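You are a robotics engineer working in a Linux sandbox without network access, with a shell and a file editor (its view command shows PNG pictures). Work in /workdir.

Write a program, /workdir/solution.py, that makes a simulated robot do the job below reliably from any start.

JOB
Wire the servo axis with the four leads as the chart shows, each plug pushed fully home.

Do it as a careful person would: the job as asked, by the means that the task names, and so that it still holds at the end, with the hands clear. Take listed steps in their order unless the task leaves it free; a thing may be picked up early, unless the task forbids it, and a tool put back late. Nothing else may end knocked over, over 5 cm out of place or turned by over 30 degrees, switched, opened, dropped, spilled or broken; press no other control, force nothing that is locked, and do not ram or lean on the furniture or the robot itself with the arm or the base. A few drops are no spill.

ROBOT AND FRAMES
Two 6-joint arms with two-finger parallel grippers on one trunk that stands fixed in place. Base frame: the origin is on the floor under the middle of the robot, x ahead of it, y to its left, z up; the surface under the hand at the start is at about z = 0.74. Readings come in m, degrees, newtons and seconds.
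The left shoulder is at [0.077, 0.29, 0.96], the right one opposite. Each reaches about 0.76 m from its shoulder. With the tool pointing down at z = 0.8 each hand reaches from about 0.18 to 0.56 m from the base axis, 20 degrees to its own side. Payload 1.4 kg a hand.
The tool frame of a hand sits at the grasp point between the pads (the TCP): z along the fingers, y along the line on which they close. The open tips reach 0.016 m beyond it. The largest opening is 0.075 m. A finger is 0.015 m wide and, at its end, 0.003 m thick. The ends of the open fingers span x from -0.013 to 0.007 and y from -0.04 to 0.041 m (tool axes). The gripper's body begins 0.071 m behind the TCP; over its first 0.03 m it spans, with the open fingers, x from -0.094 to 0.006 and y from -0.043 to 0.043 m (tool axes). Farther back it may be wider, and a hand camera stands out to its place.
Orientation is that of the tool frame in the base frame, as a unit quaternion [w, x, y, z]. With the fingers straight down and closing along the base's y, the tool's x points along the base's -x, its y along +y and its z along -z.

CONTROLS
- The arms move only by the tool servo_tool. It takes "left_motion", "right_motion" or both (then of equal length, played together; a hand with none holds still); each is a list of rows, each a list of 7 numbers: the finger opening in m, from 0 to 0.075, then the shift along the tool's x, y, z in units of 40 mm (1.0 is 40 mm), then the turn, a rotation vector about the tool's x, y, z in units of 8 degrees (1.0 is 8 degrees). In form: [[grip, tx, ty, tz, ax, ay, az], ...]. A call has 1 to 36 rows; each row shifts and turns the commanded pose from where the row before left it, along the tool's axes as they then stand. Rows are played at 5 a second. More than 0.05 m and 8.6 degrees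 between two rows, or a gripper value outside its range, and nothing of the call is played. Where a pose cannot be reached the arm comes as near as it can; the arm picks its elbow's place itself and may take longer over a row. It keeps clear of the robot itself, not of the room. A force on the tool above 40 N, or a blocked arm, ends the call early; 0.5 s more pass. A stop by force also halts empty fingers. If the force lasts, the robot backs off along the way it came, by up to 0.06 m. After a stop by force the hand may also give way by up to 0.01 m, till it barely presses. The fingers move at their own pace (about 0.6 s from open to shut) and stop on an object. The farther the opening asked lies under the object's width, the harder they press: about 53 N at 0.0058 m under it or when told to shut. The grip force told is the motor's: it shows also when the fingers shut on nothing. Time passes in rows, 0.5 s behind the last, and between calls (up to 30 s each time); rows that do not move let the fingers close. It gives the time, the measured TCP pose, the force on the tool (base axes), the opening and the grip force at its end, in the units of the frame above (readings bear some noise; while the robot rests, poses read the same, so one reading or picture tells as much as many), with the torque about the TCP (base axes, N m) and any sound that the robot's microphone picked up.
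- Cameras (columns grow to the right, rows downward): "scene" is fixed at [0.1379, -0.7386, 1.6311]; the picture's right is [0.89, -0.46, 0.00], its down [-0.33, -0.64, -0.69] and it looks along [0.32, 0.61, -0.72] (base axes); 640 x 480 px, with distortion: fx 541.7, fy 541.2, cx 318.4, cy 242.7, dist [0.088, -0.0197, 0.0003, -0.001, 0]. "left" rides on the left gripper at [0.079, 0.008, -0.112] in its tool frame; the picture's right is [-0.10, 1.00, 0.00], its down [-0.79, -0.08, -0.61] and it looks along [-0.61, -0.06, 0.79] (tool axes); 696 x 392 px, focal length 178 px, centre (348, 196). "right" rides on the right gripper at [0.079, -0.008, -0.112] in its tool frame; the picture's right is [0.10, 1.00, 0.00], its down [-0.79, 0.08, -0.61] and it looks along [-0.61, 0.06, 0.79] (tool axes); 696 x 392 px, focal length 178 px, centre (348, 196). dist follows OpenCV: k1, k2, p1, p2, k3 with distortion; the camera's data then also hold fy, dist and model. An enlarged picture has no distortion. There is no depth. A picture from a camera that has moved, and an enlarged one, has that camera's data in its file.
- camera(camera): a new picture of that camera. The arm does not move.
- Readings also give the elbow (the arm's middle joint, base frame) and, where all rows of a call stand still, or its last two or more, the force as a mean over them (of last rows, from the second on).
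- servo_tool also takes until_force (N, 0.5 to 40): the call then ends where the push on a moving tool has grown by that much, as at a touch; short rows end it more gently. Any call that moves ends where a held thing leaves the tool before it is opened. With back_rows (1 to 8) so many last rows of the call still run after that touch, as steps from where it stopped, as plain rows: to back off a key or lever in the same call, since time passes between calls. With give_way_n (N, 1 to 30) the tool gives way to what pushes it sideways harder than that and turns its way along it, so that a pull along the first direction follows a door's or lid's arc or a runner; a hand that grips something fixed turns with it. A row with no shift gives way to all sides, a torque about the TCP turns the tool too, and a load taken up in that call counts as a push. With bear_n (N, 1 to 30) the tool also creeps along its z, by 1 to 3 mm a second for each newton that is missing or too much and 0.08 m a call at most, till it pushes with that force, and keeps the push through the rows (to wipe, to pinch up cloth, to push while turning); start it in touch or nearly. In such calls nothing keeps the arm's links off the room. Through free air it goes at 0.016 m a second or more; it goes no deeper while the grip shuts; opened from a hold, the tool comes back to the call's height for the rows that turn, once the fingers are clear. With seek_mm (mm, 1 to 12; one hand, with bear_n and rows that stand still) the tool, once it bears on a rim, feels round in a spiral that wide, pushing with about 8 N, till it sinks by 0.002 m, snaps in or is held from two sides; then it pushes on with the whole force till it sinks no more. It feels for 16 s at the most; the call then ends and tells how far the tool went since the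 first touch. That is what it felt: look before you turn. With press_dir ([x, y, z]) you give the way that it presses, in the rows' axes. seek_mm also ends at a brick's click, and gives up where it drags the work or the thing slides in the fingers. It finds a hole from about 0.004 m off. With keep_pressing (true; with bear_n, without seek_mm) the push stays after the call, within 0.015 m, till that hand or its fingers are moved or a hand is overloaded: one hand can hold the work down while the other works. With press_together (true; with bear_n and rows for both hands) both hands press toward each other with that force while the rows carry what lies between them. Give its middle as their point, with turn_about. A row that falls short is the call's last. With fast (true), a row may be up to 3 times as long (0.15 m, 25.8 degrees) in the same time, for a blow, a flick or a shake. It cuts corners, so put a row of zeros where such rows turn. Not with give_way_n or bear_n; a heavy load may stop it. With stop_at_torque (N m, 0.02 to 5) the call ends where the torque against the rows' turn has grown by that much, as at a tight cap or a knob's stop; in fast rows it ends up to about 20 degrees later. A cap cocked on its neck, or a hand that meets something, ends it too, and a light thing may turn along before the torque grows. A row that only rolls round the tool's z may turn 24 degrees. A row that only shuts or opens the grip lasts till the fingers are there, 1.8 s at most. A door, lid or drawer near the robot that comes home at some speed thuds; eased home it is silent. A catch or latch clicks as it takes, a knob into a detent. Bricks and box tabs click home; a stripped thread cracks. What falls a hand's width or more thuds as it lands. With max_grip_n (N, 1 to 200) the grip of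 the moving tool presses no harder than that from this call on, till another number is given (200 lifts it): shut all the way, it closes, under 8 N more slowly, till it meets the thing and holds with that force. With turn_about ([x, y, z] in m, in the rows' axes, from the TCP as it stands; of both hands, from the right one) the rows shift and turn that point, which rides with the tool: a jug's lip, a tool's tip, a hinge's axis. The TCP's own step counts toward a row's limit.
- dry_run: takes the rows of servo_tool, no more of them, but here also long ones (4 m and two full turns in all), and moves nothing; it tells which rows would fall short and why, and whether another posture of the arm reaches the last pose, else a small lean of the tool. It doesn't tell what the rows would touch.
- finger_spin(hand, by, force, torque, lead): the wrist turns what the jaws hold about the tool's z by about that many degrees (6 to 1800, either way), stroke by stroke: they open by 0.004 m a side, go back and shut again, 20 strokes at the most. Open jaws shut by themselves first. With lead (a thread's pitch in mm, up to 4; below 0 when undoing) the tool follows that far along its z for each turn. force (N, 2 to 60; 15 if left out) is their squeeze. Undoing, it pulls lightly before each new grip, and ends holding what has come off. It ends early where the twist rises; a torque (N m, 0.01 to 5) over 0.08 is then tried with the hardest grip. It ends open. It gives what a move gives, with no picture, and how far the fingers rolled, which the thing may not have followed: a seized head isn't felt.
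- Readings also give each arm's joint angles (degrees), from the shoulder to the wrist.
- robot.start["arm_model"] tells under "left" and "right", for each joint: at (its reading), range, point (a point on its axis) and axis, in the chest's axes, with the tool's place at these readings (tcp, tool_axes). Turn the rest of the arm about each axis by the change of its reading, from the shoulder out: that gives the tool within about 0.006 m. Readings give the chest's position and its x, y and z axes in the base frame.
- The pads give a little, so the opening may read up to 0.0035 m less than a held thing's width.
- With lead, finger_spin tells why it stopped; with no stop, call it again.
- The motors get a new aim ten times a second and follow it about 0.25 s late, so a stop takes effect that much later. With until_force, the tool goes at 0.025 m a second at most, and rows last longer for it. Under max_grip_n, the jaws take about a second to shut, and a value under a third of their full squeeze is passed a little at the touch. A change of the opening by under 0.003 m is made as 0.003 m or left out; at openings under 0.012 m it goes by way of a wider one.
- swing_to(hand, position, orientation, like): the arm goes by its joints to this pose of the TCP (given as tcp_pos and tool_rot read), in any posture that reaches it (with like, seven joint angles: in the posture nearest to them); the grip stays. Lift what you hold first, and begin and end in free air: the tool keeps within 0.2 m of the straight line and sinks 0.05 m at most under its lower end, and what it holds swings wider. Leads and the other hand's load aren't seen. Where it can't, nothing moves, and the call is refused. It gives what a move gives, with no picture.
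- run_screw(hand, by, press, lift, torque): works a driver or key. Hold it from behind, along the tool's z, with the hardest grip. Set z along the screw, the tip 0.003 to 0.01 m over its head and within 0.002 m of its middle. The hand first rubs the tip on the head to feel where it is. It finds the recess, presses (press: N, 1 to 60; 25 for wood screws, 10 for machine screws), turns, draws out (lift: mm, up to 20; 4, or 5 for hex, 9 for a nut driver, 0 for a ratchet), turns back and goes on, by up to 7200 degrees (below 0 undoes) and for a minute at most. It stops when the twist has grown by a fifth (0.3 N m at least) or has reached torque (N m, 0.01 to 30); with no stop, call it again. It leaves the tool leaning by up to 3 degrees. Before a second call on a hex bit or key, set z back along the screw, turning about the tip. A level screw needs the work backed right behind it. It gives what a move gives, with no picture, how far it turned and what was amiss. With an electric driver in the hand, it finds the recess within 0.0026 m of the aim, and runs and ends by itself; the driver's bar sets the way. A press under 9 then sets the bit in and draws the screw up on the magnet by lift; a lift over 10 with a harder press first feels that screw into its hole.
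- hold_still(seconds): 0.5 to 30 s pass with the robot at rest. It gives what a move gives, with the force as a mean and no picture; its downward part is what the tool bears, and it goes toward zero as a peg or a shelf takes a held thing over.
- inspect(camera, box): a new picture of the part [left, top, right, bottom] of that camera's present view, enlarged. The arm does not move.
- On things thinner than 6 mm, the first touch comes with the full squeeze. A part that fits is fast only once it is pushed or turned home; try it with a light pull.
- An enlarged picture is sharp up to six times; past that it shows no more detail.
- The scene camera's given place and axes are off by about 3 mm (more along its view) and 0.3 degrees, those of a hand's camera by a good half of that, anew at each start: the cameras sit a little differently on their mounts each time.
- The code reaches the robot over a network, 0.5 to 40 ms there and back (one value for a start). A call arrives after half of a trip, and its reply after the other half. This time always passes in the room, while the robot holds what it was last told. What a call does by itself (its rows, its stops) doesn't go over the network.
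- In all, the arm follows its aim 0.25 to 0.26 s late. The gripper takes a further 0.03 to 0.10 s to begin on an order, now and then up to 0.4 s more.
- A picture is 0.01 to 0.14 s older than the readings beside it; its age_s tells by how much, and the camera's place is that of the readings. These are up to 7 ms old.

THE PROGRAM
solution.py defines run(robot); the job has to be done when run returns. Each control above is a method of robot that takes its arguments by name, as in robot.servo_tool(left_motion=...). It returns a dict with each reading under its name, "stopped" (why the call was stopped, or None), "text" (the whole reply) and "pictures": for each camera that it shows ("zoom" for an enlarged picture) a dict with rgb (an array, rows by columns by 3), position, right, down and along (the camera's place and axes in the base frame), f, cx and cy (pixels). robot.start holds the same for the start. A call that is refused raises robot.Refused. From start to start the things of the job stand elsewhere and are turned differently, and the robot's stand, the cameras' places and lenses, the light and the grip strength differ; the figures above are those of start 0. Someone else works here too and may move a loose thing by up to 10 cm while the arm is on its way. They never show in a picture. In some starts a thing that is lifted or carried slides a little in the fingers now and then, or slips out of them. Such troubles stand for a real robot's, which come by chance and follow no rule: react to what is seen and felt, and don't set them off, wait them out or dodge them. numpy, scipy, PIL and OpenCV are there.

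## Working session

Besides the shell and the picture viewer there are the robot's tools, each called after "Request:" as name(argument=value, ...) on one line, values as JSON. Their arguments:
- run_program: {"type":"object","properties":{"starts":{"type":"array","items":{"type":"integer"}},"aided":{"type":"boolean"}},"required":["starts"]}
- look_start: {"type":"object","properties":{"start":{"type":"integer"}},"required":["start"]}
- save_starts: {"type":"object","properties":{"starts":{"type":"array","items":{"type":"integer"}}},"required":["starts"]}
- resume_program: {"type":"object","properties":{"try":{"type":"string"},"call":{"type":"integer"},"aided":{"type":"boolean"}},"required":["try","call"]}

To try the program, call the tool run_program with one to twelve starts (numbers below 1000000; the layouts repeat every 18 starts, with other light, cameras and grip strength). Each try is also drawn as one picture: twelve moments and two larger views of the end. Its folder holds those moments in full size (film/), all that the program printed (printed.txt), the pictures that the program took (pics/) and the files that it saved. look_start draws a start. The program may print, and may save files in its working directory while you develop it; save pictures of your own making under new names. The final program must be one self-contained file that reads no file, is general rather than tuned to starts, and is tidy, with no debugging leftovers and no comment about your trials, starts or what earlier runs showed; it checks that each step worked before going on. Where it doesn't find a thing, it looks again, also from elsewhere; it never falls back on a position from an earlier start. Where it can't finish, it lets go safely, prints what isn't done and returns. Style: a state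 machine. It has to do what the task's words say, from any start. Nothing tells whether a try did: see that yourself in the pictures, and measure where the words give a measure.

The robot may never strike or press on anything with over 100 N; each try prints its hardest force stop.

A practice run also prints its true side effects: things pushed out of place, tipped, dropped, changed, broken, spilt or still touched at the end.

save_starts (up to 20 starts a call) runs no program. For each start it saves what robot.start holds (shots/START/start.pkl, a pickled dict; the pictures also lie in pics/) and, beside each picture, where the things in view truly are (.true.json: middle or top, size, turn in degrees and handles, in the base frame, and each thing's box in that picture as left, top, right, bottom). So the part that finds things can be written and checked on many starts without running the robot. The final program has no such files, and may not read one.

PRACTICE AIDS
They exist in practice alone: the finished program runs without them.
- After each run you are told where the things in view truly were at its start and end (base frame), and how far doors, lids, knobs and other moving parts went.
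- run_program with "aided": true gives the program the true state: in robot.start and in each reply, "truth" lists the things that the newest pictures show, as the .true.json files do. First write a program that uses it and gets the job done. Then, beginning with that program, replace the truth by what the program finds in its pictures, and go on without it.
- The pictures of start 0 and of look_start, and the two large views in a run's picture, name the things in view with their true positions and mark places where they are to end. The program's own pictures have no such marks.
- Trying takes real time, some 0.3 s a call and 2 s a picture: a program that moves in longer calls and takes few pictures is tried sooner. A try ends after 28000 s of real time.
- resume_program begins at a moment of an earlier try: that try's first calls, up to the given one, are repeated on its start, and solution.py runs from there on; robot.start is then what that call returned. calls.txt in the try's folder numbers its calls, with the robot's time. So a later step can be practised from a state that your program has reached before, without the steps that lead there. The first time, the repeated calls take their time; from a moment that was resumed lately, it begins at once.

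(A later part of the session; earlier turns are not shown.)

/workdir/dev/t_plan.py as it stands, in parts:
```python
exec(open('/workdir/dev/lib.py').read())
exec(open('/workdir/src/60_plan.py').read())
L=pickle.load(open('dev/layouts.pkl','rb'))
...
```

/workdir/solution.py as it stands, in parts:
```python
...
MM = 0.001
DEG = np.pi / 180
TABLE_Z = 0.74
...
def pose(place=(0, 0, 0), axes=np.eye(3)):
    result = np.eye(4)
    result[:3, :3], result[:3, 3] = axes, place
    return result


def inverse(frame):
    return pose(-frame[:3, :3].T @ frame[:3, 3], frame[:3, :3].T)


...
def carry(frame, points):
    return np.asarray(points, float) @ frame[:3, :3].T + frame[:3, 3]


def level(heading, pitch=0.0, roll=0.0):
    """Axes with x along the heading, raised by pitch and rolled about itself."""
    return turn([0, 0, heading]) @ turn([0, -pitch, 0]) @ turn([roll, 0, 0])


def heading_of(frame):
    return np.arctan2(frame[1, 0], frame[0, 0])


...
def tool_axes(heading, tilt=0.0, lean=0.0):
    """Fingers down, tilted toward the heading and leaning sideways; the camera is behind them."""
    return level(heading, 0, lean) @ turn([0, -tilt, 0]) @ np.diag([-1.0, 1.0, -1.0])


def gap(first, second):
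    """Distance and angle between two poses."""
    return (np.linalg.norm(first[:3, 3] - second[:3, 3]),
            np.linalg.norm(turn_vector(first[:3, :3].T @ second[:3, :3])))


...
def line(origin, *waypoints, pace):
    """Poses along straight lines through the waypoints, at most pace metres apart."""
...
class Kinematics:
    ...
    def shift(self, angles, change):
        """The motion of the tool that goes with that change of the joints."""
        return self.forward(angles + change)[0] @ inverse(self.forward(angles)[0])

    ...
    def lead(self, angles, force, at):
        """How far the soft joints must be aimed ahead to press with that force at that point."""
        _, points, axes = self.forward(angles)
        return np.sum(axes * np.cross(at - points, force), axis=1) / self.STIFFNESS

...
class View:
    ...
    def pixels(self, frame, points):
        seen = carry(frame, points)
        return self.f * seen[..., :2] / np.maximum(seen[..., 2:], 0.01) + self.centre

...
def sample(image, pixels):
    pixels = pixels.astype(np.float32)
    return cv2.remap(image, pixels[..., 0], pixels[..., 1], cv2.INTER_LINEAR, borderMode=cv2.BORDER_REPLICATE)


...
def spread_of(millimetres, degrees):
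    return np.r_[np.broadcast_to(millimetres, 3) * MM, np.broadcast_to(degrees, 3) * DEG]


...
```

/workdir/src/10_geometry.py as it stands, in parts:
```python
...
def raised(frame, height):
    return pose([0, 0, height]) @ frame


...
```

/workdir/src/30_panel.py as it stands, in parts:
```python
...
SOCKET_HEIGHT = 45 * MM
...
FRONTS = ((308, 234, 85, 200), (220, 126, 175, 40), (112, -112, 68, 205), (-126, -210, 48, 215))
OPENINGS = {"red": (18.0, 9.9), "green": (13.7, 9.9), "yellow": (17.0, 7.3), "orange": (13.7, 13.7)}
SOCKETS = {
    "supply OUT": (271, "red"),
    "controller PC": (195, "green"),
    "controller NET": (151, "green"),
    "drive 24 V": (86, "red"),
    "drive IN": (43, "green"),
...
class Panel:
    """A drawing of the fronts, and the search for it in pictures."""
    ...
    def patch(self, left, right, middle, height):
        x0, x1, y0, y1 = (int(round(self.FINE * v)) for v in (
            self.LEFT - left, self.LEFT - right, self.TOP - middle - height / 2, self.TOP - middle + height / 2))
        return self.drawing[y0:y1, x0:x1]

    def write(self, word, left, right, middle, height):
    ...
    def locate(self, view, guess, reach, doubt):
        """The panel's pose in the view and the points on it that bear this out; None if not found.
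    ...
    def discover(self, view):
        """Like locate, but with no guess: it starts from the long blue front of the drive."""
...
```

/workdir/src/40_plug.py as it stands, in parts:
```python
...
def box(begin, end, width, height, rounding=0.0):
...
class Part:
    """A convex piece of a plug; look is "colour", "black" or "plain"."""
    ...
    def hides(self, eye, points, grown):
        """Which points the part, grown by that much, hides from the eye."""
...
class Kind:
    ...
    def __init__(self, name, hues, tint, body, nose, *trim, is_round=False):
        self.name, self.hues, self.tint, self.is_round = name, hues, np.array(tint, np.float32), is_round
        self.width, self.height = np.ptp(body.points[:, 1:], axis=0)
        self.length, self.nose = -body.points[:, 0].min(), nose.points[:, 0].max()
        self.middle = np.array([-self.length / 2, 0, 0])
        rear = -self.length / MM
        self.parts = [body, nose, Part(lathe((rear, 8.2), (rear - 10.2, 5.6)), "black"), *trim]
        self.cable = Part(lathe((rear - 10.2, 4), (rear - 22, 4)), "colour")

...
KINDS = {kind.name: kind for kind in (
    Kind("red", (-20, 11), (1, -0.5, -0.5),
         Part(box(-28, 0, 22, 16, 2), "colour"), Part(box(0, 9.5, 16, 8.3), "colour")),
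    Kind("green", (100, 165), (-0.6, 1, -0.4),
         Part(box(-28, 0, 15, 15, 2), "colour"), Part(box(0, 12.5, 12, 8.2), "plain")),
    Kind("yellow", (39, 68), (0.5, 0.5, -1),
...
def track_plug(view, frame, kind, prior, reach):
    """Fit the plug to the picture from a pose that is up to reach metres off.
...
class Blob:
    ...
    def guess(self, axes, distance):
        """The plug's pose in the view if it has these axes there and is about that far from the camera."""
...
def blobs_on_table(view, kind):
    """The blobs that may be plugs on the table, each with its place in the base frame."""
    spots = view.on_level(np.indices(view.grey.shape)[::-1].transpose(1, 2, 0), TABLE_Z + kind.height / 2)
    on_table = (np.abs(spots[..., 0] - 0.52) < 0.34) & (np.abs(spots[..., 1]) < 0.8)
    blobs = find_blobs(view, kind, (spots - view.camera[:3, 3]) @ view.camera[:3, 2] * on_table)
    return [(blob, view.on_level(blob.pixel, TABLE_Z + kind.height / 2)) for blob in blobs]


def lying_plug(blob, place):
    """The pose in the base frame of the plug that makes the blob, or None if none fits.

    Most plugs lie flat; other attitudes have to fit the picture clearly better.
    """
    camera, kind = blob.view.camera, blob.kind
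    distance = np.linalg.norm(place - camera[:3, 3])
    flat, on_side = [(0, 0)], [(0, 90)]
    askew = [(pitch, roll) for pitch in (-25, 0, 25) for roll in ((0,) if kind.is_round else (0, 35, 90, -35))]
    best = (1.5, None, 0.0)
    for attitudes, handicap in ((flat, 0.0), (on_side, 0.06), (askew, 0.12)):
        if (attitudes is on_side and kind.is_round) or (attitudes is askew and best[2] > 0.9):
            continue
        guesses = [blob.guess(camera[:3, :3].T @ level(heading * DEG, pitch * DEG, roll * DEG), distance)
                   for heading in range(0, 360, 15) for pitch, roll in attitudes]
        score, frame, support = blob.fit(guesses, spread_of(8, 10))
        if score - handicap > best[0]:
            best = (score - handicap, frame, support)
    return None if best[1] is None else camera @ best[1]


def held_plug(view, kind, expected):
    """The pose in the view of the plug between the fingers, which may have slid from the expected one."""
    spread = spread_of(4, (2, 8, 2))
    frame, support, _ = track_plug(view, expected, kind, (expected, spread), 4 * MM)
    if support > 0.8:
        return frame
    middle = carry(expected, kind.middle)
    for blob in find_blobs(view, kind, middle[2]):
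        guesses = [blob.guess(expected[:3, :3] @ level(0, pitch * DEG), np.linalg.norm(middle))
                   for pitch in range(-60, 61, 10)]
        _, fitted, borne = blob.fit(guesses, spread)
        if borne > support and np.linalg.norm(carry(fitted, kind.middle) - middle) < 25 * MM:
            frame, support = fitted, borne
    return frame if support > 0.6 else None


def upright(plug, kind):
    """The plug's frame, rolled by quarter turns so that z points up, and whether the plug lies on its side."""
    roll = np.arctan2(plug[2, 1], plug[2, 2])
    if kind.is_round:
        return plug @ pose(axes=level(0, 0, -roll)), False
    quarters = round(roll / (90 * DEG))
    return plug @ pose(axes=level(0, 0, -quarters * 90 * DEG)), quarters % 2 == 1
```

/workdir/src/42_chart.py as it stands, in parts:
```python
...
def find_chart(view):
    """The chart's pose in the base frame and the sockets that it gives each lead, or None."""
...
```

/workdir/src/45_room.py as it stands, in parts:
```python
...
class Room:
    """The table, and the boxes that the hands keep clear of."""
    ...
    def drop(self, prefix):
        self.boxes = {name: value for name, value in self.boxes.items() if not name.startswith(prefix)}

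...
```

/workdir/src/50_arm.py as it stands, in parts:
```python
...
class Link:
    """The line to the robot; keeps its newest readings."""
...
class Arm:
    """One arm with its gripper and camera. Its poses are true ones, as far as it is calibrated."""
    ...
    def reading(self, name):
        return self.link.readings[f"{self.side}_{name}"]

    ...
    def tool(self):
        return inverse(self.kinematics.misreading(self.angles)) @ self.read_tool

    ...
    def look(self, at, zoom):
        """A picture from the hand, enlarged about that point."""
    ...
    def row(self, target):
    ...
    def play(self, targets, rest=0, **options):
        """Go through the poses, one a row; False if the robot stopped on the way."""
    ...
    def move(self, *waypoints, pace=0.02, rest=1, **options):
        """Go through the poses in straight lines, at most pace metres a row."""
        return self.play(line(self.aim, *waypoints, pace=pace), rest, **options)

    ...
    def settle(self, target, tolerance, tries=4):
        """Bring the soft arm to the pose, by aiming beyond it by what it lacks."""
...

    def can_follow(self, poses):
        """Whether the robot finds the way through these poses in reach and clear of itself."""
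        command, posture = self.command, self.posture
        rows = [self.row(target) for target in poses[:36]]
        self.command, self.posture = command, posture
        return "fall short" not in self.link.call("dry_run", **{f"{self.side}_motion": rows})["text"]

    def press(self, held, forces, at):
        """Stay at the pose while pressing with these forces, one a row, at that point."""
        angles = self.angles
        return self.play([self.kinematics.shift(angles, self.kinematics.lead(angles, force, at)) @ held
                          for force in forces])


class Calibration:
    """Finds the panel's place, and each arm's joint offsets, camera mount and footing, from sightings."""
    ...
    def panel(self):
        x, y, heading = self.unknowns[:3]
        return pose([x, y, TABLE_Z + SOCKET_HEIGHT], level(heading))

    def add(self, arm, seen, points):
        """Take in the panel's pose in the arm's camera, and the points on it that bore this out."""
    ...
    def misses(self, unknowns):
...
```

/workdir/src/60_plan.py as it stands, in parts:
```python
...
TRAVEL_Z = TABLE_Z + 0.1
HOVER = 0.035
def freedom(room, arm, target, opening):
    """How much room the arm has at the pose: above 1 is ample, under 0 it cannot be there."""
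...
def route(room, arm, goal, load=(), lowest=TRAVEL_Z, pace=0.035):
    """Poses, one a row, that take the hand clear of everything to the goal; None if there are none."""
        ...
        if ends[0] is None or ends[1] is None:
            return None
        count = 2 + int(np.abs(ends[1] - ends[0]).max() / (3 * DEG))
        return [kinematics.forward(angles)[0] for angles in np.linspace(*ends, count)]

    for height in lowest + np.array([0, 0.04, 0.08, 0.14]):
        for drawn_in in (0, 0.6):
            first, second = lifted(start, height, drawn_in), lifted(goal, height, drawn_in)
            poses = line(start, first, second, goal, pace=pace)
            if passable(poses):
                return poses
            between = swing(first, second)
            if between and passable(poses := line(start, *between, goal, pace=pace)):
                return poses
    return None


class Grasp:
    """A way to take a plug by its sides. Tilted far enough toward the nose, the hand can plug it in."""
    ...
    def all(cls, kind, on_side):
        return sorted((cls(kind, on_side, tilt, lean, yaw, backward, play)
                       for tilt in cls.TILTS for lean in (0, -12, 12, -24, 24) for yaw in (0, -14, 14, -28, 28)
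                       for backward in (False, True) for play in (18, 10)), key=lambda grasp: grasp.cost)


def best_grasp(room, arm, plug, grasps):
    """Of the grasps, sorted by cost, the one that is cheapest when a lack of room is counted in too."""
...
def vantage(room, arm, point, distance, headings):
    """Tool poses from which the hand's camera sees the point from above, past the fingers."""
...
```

```bash
cd /workdir && python3 - <<'E'
s=open('src/40_plug.py').read()
a=s.index('def lying_plug');b=s.index('def held_plug')
s=s[:a]+'''def lying_plug(blob, place, expected=None):
    """The pose in the base frame of the plug that makes the blob, or None if none fits.

    An expected pose is tried first. Most plugs lie flat, so other attitudes have to fit clearly better.
    """
    camera, kind = blob.view.camera, blob.kind
    distance = np.linalg.norm(place - camera[:3, 3])

    def all_round(pitches, rolls):
        return [level(*np.radians([heading, pitch, roll])) for heading in range(0, 360, 15) for pitch in pitches
                for roll in rolls if roll == 0 or not kind.is_round]

    rounds = [(all_round([0], [0]), 0.0), (all_round([0], [90]), 0.06),
              (all_round([-25, 0, 25], [0, 35, 90, -35]), 0.12)]
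    if expected is not None:
        rounds.insert(0, ([level(heading * DEG) @ expected[:3, :3] for heading in (-8, 0, 8)], -0.15))
    best, frame, support = 1.5, None, 0.0
    for attitudes, handicap in rounds:
        if attitudes and not (handicap > 0.1 and support > 0.9):
            fit = blob.fit([blob.guess(camera[:3, :3].T @ axes, distance) for axes in attitudes], spread_of(8, 10))
            if fit[0] - handicap > best:
                best, frame, support = fit[0] - handicap, camera @ fit[1], fit[2]
    return frame


'''+s[b:]
s=s.replace('''        self.cable = Part(''','''        self.corners = box(rear, self.nose / MM, self.width / MM, self.height / MM)
        self.cable = Part(''')
open('src/40_plug.py','w').write(s)
s=open('src/60_plan.py').read()
s=s.replace("poses = line(start, first, second, goal, pace=pace)","poses = line(start, first, first, second, second, goal, pace=pace)")
s=s.replace("poses := line(start, *between, goal, pace=pace)","poses := line(start, first, *between, second, goal, pace=pace)")
open('src/60_plan.py','w').write(s)
s=open('src/50_arm.py').read()
a=s.index('    def can_follow');b=s.index('    def press')
s=s[:a]+s[b:]
s=s.replace('''        return self.play([self.kinematics.shift(angles, self.kinematics.lead(angles, force, at)) @ held
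                          for force in forces])''','''        return self.play([self.kinematics.shift(angles, self.kinematics.lead(angles, force, at)) @ held
                          for force in forces])''')
open('src/50_arm.py','w').write(s)
s=open('src/30_panel.py').read()
s=s.replace('''OPENINGS = {''','''# left edge, right edge, depth, height of the top
CASES = ((308, 234, 112, 35), (220, 126, 102, 35), (112, -112, 122, 35), (102, -102, 116, 45), (-126, -210, 135, 42))
ROW_MIDDLE, ROW_HALF = 49 * MM, 259 * MM
OPENINGS = {''')
open('src/30_panel.py','w').write(s)
E
cat > src/70_job.py <<'E'


# ---------------------------------------------------------------- the job

# where the hand looks at the panel from to calibrate itself: place (from the row's middle, toward
# the arm's own side), heading, tilt and lean, and the place along the row that it looks at
SIGHTINGS = (((-0.12, 0.22, 0.11), -45, 35, 0, 0.08), ((-0.06, 0.26, 0.12), 0, 10, 0, 0.17),
             ((-0.14, 0.10, 0.17), 0, 18, -20, 0.06), ((-0.09, 0.10, 0.08), 0, 45, 22, 0.08),
             ((-0.10, 0.04, 0.10), 28, 25, 0, 0.09), ((-0.06, -0.06, 0.07), 0, 45, 0, -0.05))
STANDOFF = 0.025
GAP = 3 * MM
PUSHES = (20, 25, 28)
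SETBACKS = 14


class Socket:
    """A socket that the chart wants a plug in."""

    def __init__(self, name, kind, arm):
        self.name, self.kind, self.arm = name, kind, arm
        self.offset = pose([0, SOCKETS[name][0] * MM, 0])
        self.twin, self.done, self.setbacks = None, False, 0


class Wiring:
    """The state machine. Each state is a method that returns the next one."""

    def __init__(self, robot):
        self.link = Link(robot)
        self.arms = [Arm(self.link, side) for side in ("left", "right")]
        self.arm = self.arms[0]
        self.room, self.drawing = Room(), Panel()
        self.panel, self.sockets = None, []
        self.socket = self.plug = self.grasp = self.held = self.mouth = None
        self.failed_grasps = []

    def run(self):
        state = self.survey
        while state:
            state = state()

    # ---- helpers

    @property
    def kind(self):
        return self.socket.kind

    @property
    def load(self):
        return () if self.held is None else carry(inverse(self.held), self.kind.corners)

    def go(self, goal, **options):
        poses = route(self.room, self.arm, goal, self.load, **options)
        return poses is not None and self.arm.play(poses, rest=1)

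    def park(self):
        self.arm.opening = 0.04
        return any(self.go(pose([0.31, self.arm.sign * 0.46, height], tool_axes(self.arm.sign * 45 * DEG, 15 * DEG)))
                   for height in (0.94, 0.92, 0.96))

    def use(self, arm):
        if arm is not self.arm:
            self.park()
            self.arm = arm

    def setback(self, state, why):
        """Count a failed step against the socket and go on with that state, or give the socket up."""
        self.socket.setbacks += 1
        if self.socket.setbacks < SETBACKS:
            return state
        return self.choose if self.held is None else self.put_down

    def see_panel(self, at, zoom, reach):
        view = self.arm.look(at, zoom)
        return view, self.drawing.locate(view, inverse(view.camera) @ self.panel, reach, 4)

    def see_plug(self, place, zoom, expected=None):
        """The pose of the plug that lies at about that place, from a close look; None if there is none."""
        view = self.arm.look(place, zoom)
        blobs = [(blob, spot) for blob, spot in blobs_on_table(view, self.kind) if np.linalg.norm(spot - place) < 0.045]
        return lying_plug(*min(blobs, key=lambda found: np.linalg.norm(found[1] - place)), expected) if blobs else None

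    def see_held(self):
        """Measure how the plug sits between the fingers; False if it is no longer there."""
        arm, seen = self.arm, None
        if abs(arm.reading("grip_width") - self.grasp.width) < 4 * MM:
            view = arm.look(carry(arm.tool @ inverse(self.held), self.kind.middle), 6)
            seen = held_plug(view, self.kind, inverse(self.held @ arm.mount))
        if seen is not None:
            self.held = inverse(arm.mount @ seen)
        return seen is not None

    def can_plug(self, held):
        home = self.panel @ self.socket.offset @ held
        return (freedom(self.room, self.arm, home, self.grasp.opening) > 0
                and freedom(self.room, self.arm, pose(-STANDOFF * self.panel[:3, 0]) @ home, self.grasp.opening) > 0)

    # ---- states

    def survey(self):
        """Find the devices and the chart, and calibrate each arm against the panel."""
        self.room.put("unseen devices", np.eye(4), (0.42, -0.8, 0.7), (1, 0.8, TABLE_Z + 0.11))
        self.room.put("unseen chart", np.eye(4), (0.58, -0.5, 0.7), (1, 0.5, TABLE_Z + 0.29))
        for self.arm in self.arms:
            self.park()
        calibration, chart = Calibration(self.arms), None
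        for arm in self.arms:
            self.use(arm)
            if not self.calibrate(calibration):
                print("The devices were not found.")
                return self.finish
            chart = chart or self.see_chart()
        if chart is None:
            print("The chart could not be read.")
            return self.finish
        self.room.drop("unseen")
        self.room.put("chart", chart[0], (-0.02, -0.23, -0.02), (0.2, 0.23, 0.32))
        for colour, names in chart[1].items():
            places = {name: SOCKETS[name][0] * MM - ROW_MIDDLE for name in names}
            arm = self.arms[0 if sum(places.values()) > 0 else 1]
            outer, inner = (Socket(name, KINDS[colour], arm)
                            for name in sorted(names, key=lambda name: -arm.sign * places[name]))
            outer.twin, inner.twin = inner, outer
            self.sockets.append((-arm.sign * (arm is self.arm), abs(places[outer.name]), outer, inner))
        self.sockets = [socket for entry in sorted(self.sockets, key=lambda entry: (entry[2].arm is not self.arm, entry[1]))
                        for socket in entry[2:]]
        return self.choose

    def calibrate(self, calibration):
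        arm, found = self.arm, None
        for x, y, heading in ((0.33, 0.08, -10), (0.33, 0.2, -25), (0.34, -0.04, 0), (0.36, 0.3, -40)):
            if self.go(pose([x, arm.sign * y, 0.93], tool_axes(arm.sign * heading * DEG, 45 * DEG))):
                view = arm.look(carry(arm.camera, [0, -0.4, 1]), 1.8)
                if found := self.drawing.discover(view):
                    break
        if not found:
            return False
        table = np.stack(np.meshgrid(np.linspace(-0.1, -0.02, 20), np.linspace(-0.1, 0.2, 20), -SOCKET_HEIGHT), -1)
        grey = np.median(sample(view.rgb, view.pixels(found[0], table[:, :, 0])), axis=(0, 1))
        arm.balance = grey.mean() / grey
        self.learn(calibration, found)
        for place, heading, tilt, lean, along in SIGHTINGS:
            target = self.panel @ pose(np.multiply(place, (1, arm.sign, 1)) + (0, ROW_MIDDLE, 0),
                                       tool_axes(*np.radians([arm.sign * heading, tilt, arm.sign * lean])))
            if freedom(self.room, arm, target, arm.span) > 0 and self.go(target):
                _, found = self.see_panel(carry(self.panel, [0, ROW_MIDDLE + arm.sign * along, 0]), 2, 25)
                if found:
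                    self.learn(calibration, found)
        return True

    def learn(self, calibration, found):
        calibration.add(self.arm, *found)
        self.panel = calibration.panel
        self.room.drop("unseen devices")
        for index, (left, right, depth, top) in enumerate(CASES):
            front = 0 if index != 3 else 6
            self.room.put(f"device {index}", self.panel, np.array([front, right, -60]) * MM,
                          np.array([depth, left, top]) * MM)

    def see_chart(self):
        arm = self.arm
        for y, heading in ((0.02, 0), (0.14, -15), (-0.08, 10)):
            if self.go(self.panel @ pose([-0.08, ROW_MIDDLE + arm.sign * y, 0.24],
                                         tool_axes(arm.sign * heading * DEG, 62 * DEG))):
                if chart := find_chart(arm.look(carry(self.panel, [0.26, ROW_MIDDLE, 0.1]), 2.5)):
                    return chart
        return None

    def choose(self):
        """Take up the next socket: on each side the inner lead first, and of each lead the outer end."""
        for socket in self.sockets:
            if not socket.done and socket.setbacks < SETBACKS:
                self.use(socket.arm)
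                self.socket, self.failed_grasps = socket, []
                return self.find
        return self.finish

    def lookouts(self):
        """Places where the free plugs may lie, likeliest first, each with headings to look from."""
        sign, y = self.arm.sign, self.socket.twin.offset[1, 3]
        end = ROW_MIDDLE + sign * ROW_HALF
        beside = [(0.03, end + sign * 0.13, 80), (-0.1, end + sign * 0.05, 20), (0.14, end + sign * 0.14, 30)]
        before = [(-0.08, y + sign * 0.04, 0), (-0.12, y, -40)]
        places = before + beside if self.socket.twin.done else beside + before
        if self.plug is not None:
            places.insert(0, (*carry(inverse(self.panel) @ self.plug, self.kind.middle)[:2], 10))
        places += [(0.02, end + sign * 0.28, 60), (-0.1, y - sign * 0.15, 0)]
        return [(carry(self.panel, [x, y, 0.008 - SOCKET_HEIGHT]), sign * np.radians(heading + np.array([0, -25, 25, -50])))
                for x, y, heading in places]

    def find(self):
        """Look for the lead's free plugs and choose one, and a way to take it."""
        arm, wanted, plugs = self.arm, 1 if self.socket.twin.done else 2, []
        arm.opening = 0.0
        self.room.drop("loose")
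        others = []
        for point, headings in self.lookouts():
            if not any(self.go(target) for target in vantage(self.room, arm, point, 0.3, headings)):
                continue
            view = arm.look(point, 1.3)
            for kind in KINDS.values():
                for _, place in blobs_on_table(view, kind):
                    if self.room.hides(view.camera[:3, 3], place):
                        continue
                    others.append(place)
                    if kind is self.kind and all(np.linalg.norm(carry(plug, kind.middle) - place) > 0.02 for plug in plugs):
                        plug = self.see_plug(place, 6)
                        plugs += [] if plug is None else [plug]
            plans = sorted(((*self.plan_grasp(plug, others), plug) for plug in plugs), key=lambda plan: plan[0])
            if plans and (plans[0][0] < 2 or len(plugs) >= wanted):
                break
        if not plugs:
            self.plug = None
            return self.setback(self.find, "no plug seen")
        _, self.grasp, self.plug = plans[0]
        self.others = others
        if self.grasp is None:
            return self.setback(self.find, "no grasp")
        return self.reach

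    def plan_grasp(self, plug, others):
        frame, on_side = upright(plug, self.kind)
        self.room.drop("loose")
        for index, place in enumerate(others):
            if np.linalg.norm(place - carry(plug, self.kind.middle)) > 0.02:
                self.room.put(f"loose {index}", pose(place), [-7 * MM] * 3, [7 * MM] * 3)
        grasps = [grasp for grasp in Grasp.all(self.kind, on_side) if grasp.manner not in self.failed_grasps]
        plan = best_grasp(self.room, self.arm, frame, grasps)
        self.room.drop("loose")
        return plan

    def reach(self):
        """Bring the open fingers round the plug, following it if it has been moved."""
        arm, kind = self.arm, self.kind
        for attempt in range(4):
            arm.opening = self.grasp.opening
            hover = raised(upright(self.plug, kind)[0] @ self.grasp.tool, HOVER)
            if not self.go(hover, lowest=TRAVEL_Z if gap(arm.aim, hover)[0] > 0.025 else 0):
                self.failed_grasps.append(self.grasp.manner)
                return self.setback(self.find, "no way to the plug")
            seen = self.see_plug(carry(self.plug, kind.middle), 4.5, self.plug)
            if seen is None:
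                return self.setback(self.find, "plug gone")
            (distance, angle), self.plug = gap(upright(seen, kind)[0], upright(self.plug, kind)[0]), seen
            target = upright(seen, kind)[0] @ self.grasp.tool
            if (upright(seen, kind)[1] != self.grasp.on_side or distance > 0.02 or angle > 20 * DEG
                    or freedom(self.room, arm, target, arm.opening) <= 0):
                _, self.grasp = self.plan_grasp(seen, self.others)
                if self.grasp is None:
                    return self.setback(self.find, "no grasp any more")
            elif distance < 0.008 and angle < 10 * DEG:
                bias = arm.aim @ inverse(arm.tool)
                if (arm.move(bias @ raised(target, 0.022), bias @ target, pace=0.01)
                        and arm.settle(target, 1.5 * MM, tries=3)):
                    return self.grip
                arm.move(raised(arm.aim, HOVER))
                self.failed_grasps.append(self.grasp.manner)
                return self.setback(self.find, "fingers did not get down")
        return self.setback(self.find, "plug not settled")

    def grip(self):
        """Close the fingers, lift the plug and see how it is held."""
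        arm = self.arm
        if abs(arm.grip(0.0) - self.grasp.width) > 3.5 * MM:
            self.failed_grasps.append(self.grasp.manner)
            return self.setback(self.let_go, "wrong width")
        self.held = self.grasp.held
        if not (arm.move(raised(arm.aim, 0.045), pace=0.012) and self.see_held()):
            return self.setback(self.let_go, "not in hand")
        return self.draw_out

    def let_go(self):
        """Open the fingers and take them up and away."""
        arm, self.held = self.arm, None
        arm.grip(self.grasp.opening)
        arm.move(raised(arm.aim, HOVER), pace=0.012)
        return self.find if self.socket.setbacks < SETBACKS else self.choose

    def draw_out(self):
        """Take the lead to the free table before the devices, round the end of their row."""
        arm, sign = self.arm, self.arm.sign
        if not self.socket.twin.done:
            x, y, _ = carry(inverse(self.panel), arm.tool[:3, 3])
            if x > -0.03:
                y = ROW_MIDDLE + sign * max(sign * (y - ROW_MIDDLE), ROW_HALF + 0.08)
            for heading in (heading_of(arm.tool @ inverse(self.held)), sign * 60 * DEG):
                goal = self.panel @ pose([-0.11, y, 0.045], level(heading)) @ self.held
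                if x > -0.09 and freedom(self.room, arm, goal, arm.span) > 0:
                    if not self.go(goal, pace=0.02):
                        return self.setback(self.put_down, "draw out stopped")
                    break
        return self.carry_over if not self.grasp.on_side and self.can_plug(self.held) else self.put_down

    def put_down(self):
        """Lay the plug flat where it can be taken again from behind."""
        arm, kind, sign = self.arm, self.kind, self.arm.sign
        if not self.see_held():
            return self.let_go
        here = inverse(self.panel) @ arm.tool @ inverse(self.held)
        again, places = Grasp(kind, False, 46), []
        near = self.socket.twin.offset[1, 3] + sign * (0.04 if self.socket.twin.done else 0.22)
        rolls = (55, -55) if self.grasp.on_side else (0, 15, -15)
        for x in (-0.06, -0.09, -0.12):
            for y in near + np.arange(-0.12, 0.13, 0.04):
                for heading in np.arange(-90, 91, 30):
                    for roll in rolls:
                        cost = abs(x + 0.09) / 0.03 + abs(y - near) / 0.05 + abs(heading - sign * 30) / 40 + abs(roll) / 10
                        places.append((cost, x, y, heading * DEG, roll * DEG))
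        for _, x, y, heading, roll in sorted(places):
            flat = self.panel @ pose([x, y, kind.height / 2 - SOCKET_HEIGHT], level(heading))
            goal = flat @ pose(axes=level(0, 0, roll)) @ self.held
            corners = carry(goal, np.r_[self.load, [[0, side * self.grasp.opening / 2, 0.016] for side in (-1, 1)]])
            goal = raised(goal, TABLE_Z + 1.5 * MM - corners[:, 2].min())
            if (freedom(self.room, arm, goal, self.grasp.opening) > 0.3
                    and freedom(self.room, arm, flat @ again.tool, again.opening) > 0.8
                    and self.go(raised(goal, 0.02), pace=0.025)):
                arm.move(raised(arm.aim, goal[2, 3] - arm.tool[2, 3]), pace=0.008)
                self.plug = flat
                break
        return self.let_go

    def carry_over(self):
        """Bring the plug before its socket."""
        goal = self.panel @ self.socket.offset @ pose([-self.kind.nose - STANDOFF, 0, 0]) @ self.held
        if not self.go(goal, pace=0.02):
            return self.setback(self.put_down, "carry stopped")
        return self.align

    def see_mouth(self, reach):
        """Measure the socket and the held plug in one picture; the plug's pose in the socket's frame, or None."""
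        arm = self.arm
        view, found = self.see_panel(carry(arm.tool @ inverse(self.held), [0.01, 0, 0]), 3, reach)
        if not found:
            return None
        self.mouth = view.camera @ found[0] @ self.socket.offset
        expected = inverse(self.held @ arm.mount)
        seen, support, _ = track_plug(view, expected, self.kind, (expected, spread_of(1, 1.5)), 2.5 * MM)
        if (support < 0.6 or gap(seen, expected)[0] > 1.2 * MM) and not self.see_held():
            return None
        return inverse(self.mouth) @ arm.tool @ inverse(self.held)

    def align(self):
        """Set the nose just before the socket's mouth, by sight."""
        arm, nose = self.arm, self.kind.nose
        if not self.see_held():
            return self.setback(self.let_go, "plug lost")
        if not self.can_plug(self.held):
            return self.setback(self.put_down, "plug slid")
        for attempt in range(6):
            plug = self.see_mouth(3 if attempt else 15)
            if plug is None:
                return self.setback(self.back_off, "mouth not seen")
            miss = carry(plug, [nose, 0, 0]) + [GAP, 0, 0]
            if np.hypot(*miss[1:]) < (0.5 + 0.1 * attempt) * MM and abs(miss[0]) < 2 * MM:
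                return self.push
            target = self.mouth @ pose([-nose - GAP, 0, 0]) @ self.held
            if attempt == 0:
                arm.move(arm.aim @ inverse(arm.tool) @ target, pace=0.008)
            arm.settle(target, 0.4 * MM)
        return self.push

    def press(self, force):
        """Push the plug along the socket's axis with that force and ease off; gives how far it went."""
        arm, axis = self.arm, self.mouth[:3, 0]
        before, aim = arm.tool @ inverse(self.held), arm.aim
        ramp = list(np.linspace(0, force, int(force / 4) + 2))
        arm.press(aim, [axis * value for value in ramp[1:] + [force] * 3 + ramp[::-1]], before[:3, 3])
        self.snapped = self.snapped or bool(self.link.readings.get("heard"))
        return (arm.tool @ inverse(self.held) - before)[:3, 3] @ axis

    def push(self):
        """Feel the nose into the socket, then push it home."""
        arm, axis, self.snapped = self.arm, self.mouth[:3, 0], False
        arm.move(pose(axis * (GAP + 1 * MM)) @ arm.aim, pace=0.002)
        for force in (8, *PUSHES):
            advance = self.press(force)
            arm.move(pose(axis * max(advance, 0)) @ arm.aim, pace=0.008, rest=0)
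            plug = self.see_mouth(3)
            if plug is None:
                return self.setback(self.back_off, "mouth lost")
            if self.snapped:
                return self.release
            if plug[0, 3] + self.kind.nose < 0.7 * MM and force > 8:
                break
        return self.setback(self.back_off, "not home")

    def back_off(self):
        """Draw the plug back from the panel for another try."""
        arm = self.arm
        arm.move(pose(-0.018 * self.panel[:3, 0]) @ arm.aim, pace=0.006)
        return self.align

    def release(self):
        """Open the fingers and draw them back and up."""
        arm, socket = self.arm, self.socket
        arm.grip(self.grasp.width + 10 * MM)
        self.held = self.plug = None
        arm.move(pose(-0.02 * self.panel[:3, 0]) @ raised(arm.aim, 0.05), pace=0.01)
        socket.done = True
        half = np.array([socket.kind.width, socket.kind.height]) / 2
        self.room.put(socket.name, self.panel @ socket.offset, (-socket.kind.length - 0.01, *-half), (0, *half))
        self.see_panel(carry(self.panel @ socket.offset, socket.kind.middle), 3, 5)
        return self.choose

    def finish(self):
        """Take the hands away and say what is not done."""
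        self.park()
        for socket in self.sockets:
            if not socket.done:
                print(f"Not done: the {socket.kind.name} lead is not plugged into {socket.name}.")
        return None


def run(robot):
    Wiring(robot).run()
E
cat > dev/devlog.py <<'E'


import pickle, time as _time, traceback
np.set_printoptions(precision=1, suppress=True, linewidth=200)
LOG = []
NOTES = {}
TRACE = open('trace.txt', 'w', buffering=1)
T0 = _time.time()
def say(*a): print(*a, file=TRACE)
def show(T): return f"{T[:3,3]*1000} {np.array([heading_of(T),np.arcsin(np.clip(T[2,0],-1,1)),np.arctan2(T[2,1],T[2,2])])/DEG}"
_call = Link.call
NPIC = [0]
def _logged(self, control, **k):
    o = _call(self, control, **k)
    LOG.append(dict(name=control, args=k, out=o, readings={a: b for a, b in self.readings.items() if a not in ('pictures', 'truth', 'text', 'arm_model')}, notes=dict(NOTES)))
    extra = [l for l in o.get('text', '').split('\n') if l and not l.startswith(('left_', 'right_', 'chest', 'time', 'right joints', 'left joints'))]
    if control == 'servo_tool' and (extra or o.get('stopped')): say('      !', len(LOG), o.get('stopped'), str(extra)[:260])
    return o
Link.call = _logged
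_look = Arm.look
def _looked(self, *a, **k):
    v = _look(self, *a, **k); LOG[-1].update(camera=v.camera, balance=self.balance, side=self.side, tool=self.tool, at=a[0]); return v
Arm.look = _looked
def truth_plugs(colour):
    for e in LOG[::-1]:
        if 'truth' in e['out']: return [(np.array(t['centre']) * 1000, (t['yaw'] + 270) % 360 - 180, t['tilt']) for t in e['out']['truth'] if t['name'] == colour + ' plug']
    return []
def _wrap(name, after=None, state=False):
    f = getattr(Wiring, name)
    def g(self, *a, **k):
        if state:
            NOTES.update(state=name, socket=self.socket and self.socket.name, colour=self.socket and self.kind.name)
            say(f"{name.upper()} {self.socket.name if self.socket else ''} call {len(LOG)} t={self.link.readings['time']:.0f} real={_time.time()-T0:.0f}")
        r = f(self, *a, **k)
        if after: after(self, r, *a)
        return r
    g.__name__ = name
    setattr(Wiring, name, g)
def _mid(self, F): return F @ pose([(self.kind.nose - self.kind.length) / 2, 0, 0])
def _plug(self, r, *a):
    LOG[-1].update(plug=r, place=a[0], expected=a[2] if len(a) > 2 else None)
    say('   plug', len(LOG), None if r is None else show(_mid(self, r)), 'true', sorted(truth_plugs(self.kind.name), key=lambda t: np.linalg.norm(t[0] / 1000 - a[0]))[:1])
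def _held(self, r, *a):
    LOG[-1].update(plug=self.arm.tool @ inverse(self.held)); h = self.held
    say('   held', len(LOG), r, 'tip', carry(h, [0, 0, .016]) * 1000, 'tilt/yaw/lean', np.array([np.arctan2(h[0, 2], -h[2, 2]), np.arcsin(-h[0, 1]), np.arcsin(h[2, 1])]) / DEG, 'w', self.arm.reading('grip_width'))
def _mouth(self, r, *a):
    if r is not None: LOG[-1].update(plug=self.arm.tool @ inverse(self.held))
    say('   mouth', len(LOG), None if r is None else show(r @ pose([self.kind.nose, 0, 0])), 'true', [t[0] for t in truth_plugs(self.kind.name) if t[0][2] > 775])
SETS = []
def _set(self, r, *a): say('   SETBACK', a[1] if len(a) > 1 else ''); SETS.append(f"{self.socket.name}:{NOTES.get('state')}")
for _n in DEV_STATES if 'DEV_STATES' in globals() else 'survey choose reach grip let_go draw_out put_down carry_over align push back_off release finish drag inspect'.split():
    if hasattr(Wiring, _n): _wrap(_n, state=True)
_wrap('find', lambda s, r: say('   grasp', s.grasp and s.grasp.manner, s.grasp and s.grasp.on_side, 'true', truth_plugs(s.kind.name)), True)
_wrap('see_plug', _plug); _wrap('see_held', _held); _wrap('see_mouth', _mouth); _wrap('setback', _set)
_wrap('press', lambda s, r, *a: say('   press', a, r if not isinstance(r, float) else round(r * 1000, 1)))
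_wrap('see_chart', lambda s, r: say('   chart', r and (show(r[0]), r[1]['green'])))
_wrap('learn', lambda s, r, c, f: say('   sighting', len(f[1]), show(s.panel), np.abs(c.misses(c.unknowns)[-6:])))
_wrap('go', lambda s, r, *a: r or say('   no go', show(a[0])))
def run(robot):
    w = Wiring(robot)
    try:
        w.run()
    except Exception:
        say(traceback.format_exc()); print(traceback.format_exc()[-600:])
    finally:
        print(f"done {sum(s.done for s in w.sockets)} real {_time.time()-T0:.0f}s setbacks {len(SETS)}")
        for e in LOG:
            for p in (e['out'].get('pictures') or {}).values(): p['rgb'] = None
        pickle.dump(dict(start=robot.start, log=LOG, panel=w.panel), open('log.pkl', 'wb'))
E
cat > dev/build.sh <<'E'
#!/bin/bash
# usage: dev/build.sh  (final)   |   dev/build.sh dev [patch.py]  (with logging)
cd /workdir
if [ -n "$1" ]; then shift; cat src/[0-9]*.py dev/devlog.py "$@" > solution.py; else cat src/[0-9]*.py > solution.py; fi
python3 -m py_compile solution.py && rm -rf __pycache__
E
echo 'SETBACKS = 5' > dev/p1.py; dev/build.sh dev dev/p1.py
```

```text
(no output)
```

Request:
run_program(starts=[10,0], aided=true)

```text
start 10: the program ran to its end; ended at 1106 s after 913 calls; force stops 0; side effects: none; picture: runs/020_start10/film.png
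truly, at the start (base frame, m): red power lead middle [0.5, 0.399, 0.744]; red plug middle [0.512, 0.51, 0.748], turned -30.0 degrees; red plug middle [0.59, 0.465, 0.748], turned -30.0 degrees; green network lead middle [0.317, 0.257, 0.743]; green plug middle [0.292, 0.367, 0.747], turned -10.0 degrees; green plug middle [0.38, 0.351, 0.747], turned -10.0 degrees; yellow encoder lead middle [0.416, -0.233, 0.743]; yellow plug middle [0.393, -0.342, 0.747], turned -168.0 degrees; yellow plug middle [0.481, -0.324, 0.747], turned -168.0 degrees; orange motor lead middle [0.54, -0.354, 0.745]; orange plug middle [0.515, -0.467, 0.75], turned -166.0 degrees; orange plug middle [0.603, -0.445, 0.75], turned -166.0 degrees
truly, at the end (base frame, m): red power lead middle [0.368, 0.057, 0.758]; red plug middle [0.463, 0.057, 0.786], turned -90.0 degrees; red plug middle [0.412, 0.148, 0.748], turned -15.0 degrees; green network lead middle [0.368, 0.072, 0.749]; green plug middle [0.447, 0.135, 0.762], turned -67.0 degrees; green plug middle [0.434, 0.142, 0.747], turned -29.0 degrees; yellow encoder lead middle [0.31, -0.247, 0.744]; yellow plug middle [0.383, -0.372, 0.747], turned -122.0 degrees; yellow plug middle [0.403, -0.127, 0.747], turned -57.0 degrees; orange motor lead middle [0.377, -0.19, 0.749]; orange plug middle [0.46, -0.243, 0.751], turned -101.0 degrees; orange plug middle [0.433, -0.264, 0.75], turned -157.0 degrees
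Not done: the yellow lead is not plugged into motor ENC.
Not done: the yellow lead is not plugged into drive ENC.
Not done: the orange lead is not plugged into motor MOTOR.
Not done: the orange lead is not plugged into drive MOTOR.
Not done: the green lead is not plugged into controller NET.
Not done: the green lead is not plugged into drive IN.
Not done: the red lead is not plugged into supply OUT.
Not done: the red lead is not plugged into drive 24 V.
done 0 real 1108s setbacks 40

start 0: the program ran to its end; ended at 698 s after 546 calls; force stops 0; side effects: none; picture: runs/020_start0/film.png
truly, at the start (base frame, m): red power lead middle [0.58, 0.233, 0.754]; green network lead middle [0.396, 0.279, 0.743]; green plug middle [0.375, 0.391, 0.747], turned -13.0 degrees; green plug middle [0.463, 0.371, 0.747], turned -13.0 degrees; yellow encoder lead middle [0.437, -0.272, 0.744]; yellow plug middle [0.4, -0.351, 0.747], turned 171.0 degrees; yellow plug middle [0.468, -0.384, 0.747], turned 171.0 degrees; orange motor lead middle [0.659, -0.407, 0.745]; orange plug middle [0.601, -0.471, 0.75], turned 143.0 degrees; orange plug middle [0.673, -0.525, 0.75], turned 143.0 degrees
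truly, at the end (base frame, m): red power lead middle [0.58, 0.233, 0.754]; red plug middle [0.521, 0.274, 0.748], turned 1.0 degrees; red plug middle [0.611, 0.275, 0.748], turned 1.0 degrees; green network lead middle [0.349, 0.059, 0.745]; green plug middle [0.435, 0.096, 0.748], turned -86.0 degrees; green plug middle [0.425, 0.126, 0.748], turned -33.0 degrees; yellow encoder lead middle [0.382, -0.211, 0.756]; yellow plug middle [0.46, -0.224, 0.785], turned -94.0 degrees; yellow plug middle [0.459, -0.28, 0.747], turned -163.0 degrees; orange motor lead middle [0.343, -0.218, 0.746]; orange plug middle [0.43, -0.179, 0.75], turned 108.0 degrees; orange plug middle [0.437, -0.303, 0.752], turned 87.0 degrees
Not done: the yellow lead is not plugged into drive ENC.
Not done: the orange lead is not plugged into motor MOTOR.
Not done: the orange lead is not plugged into drive MOTOR.
Not done: the green lead is not plugged into controller NET.
Not done: the green lead is not plugged into drive IN.
Not done: the red lead is not plugged into supply OUT.
Not done: the red lead is not plugged into drive 24 V.
done 1 real 598s setbacks 35
```

```bash
cd /workdir; ls; wc -l src/*.py dev/*.py; ls runs | tail -5
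```

```text
dev
pics
runs
shots
solution.py
src
start0
v
   149 src/10_geometry.py
    67 src/20_view.py
   182 src/30_panel.py
   282 src/40_plug.py
    46 src/42_chart.py
    53 src/45_room.py
   156 src/50_arm.py
   108 src/60_plan.py
   415 src/70_job.py
    58 dev/base.py
    21 dev/cal0.py
    36 dev/cal1.py
     8 dev/cal2.py
    87 dev/cal3.py
    25 dev/cal4.py
    35 dev/cal5.py
    20 dev/cal6.py
    28 dev/cal7.py
    69 dev/devlog.py
    22 dev/e1.py
    20 dev/e10.py
    81 dev/e11.py
    84 dev/e12.py
    82 dev/e13.py
    48 dev/e14.py
    38 dev/e15.py
    18 dev/e16.py
    30 dev/e2.py
    18 dev/e3.py
    33 dev/e4.py
    18 dev/e5.py
    54 dev/e6.py
    67 dev/e7.py
    17 dev/e8.py
    67 dev/e9.py
    43 dev/lib.py
    13 dev/mont.py
     1 dev/p1.py
    26 dev/reach.py
    37 dev/t_dims.py
    11 dev/t_disc.py
    32 dev/t_err.py
    28 dev/t_find.py
    69 dev/t_model.py
    22 dev/t_panel.py
    32 dev/t_panel2.py
    17 dev/t_plan.py
    13 dev/t_plug0.py
    19 dev/t_stiff.py
    14 dev/t_stiff2.py
  2919 total
018_start9
019_start0
019_start1
020_start0
020_start10
```

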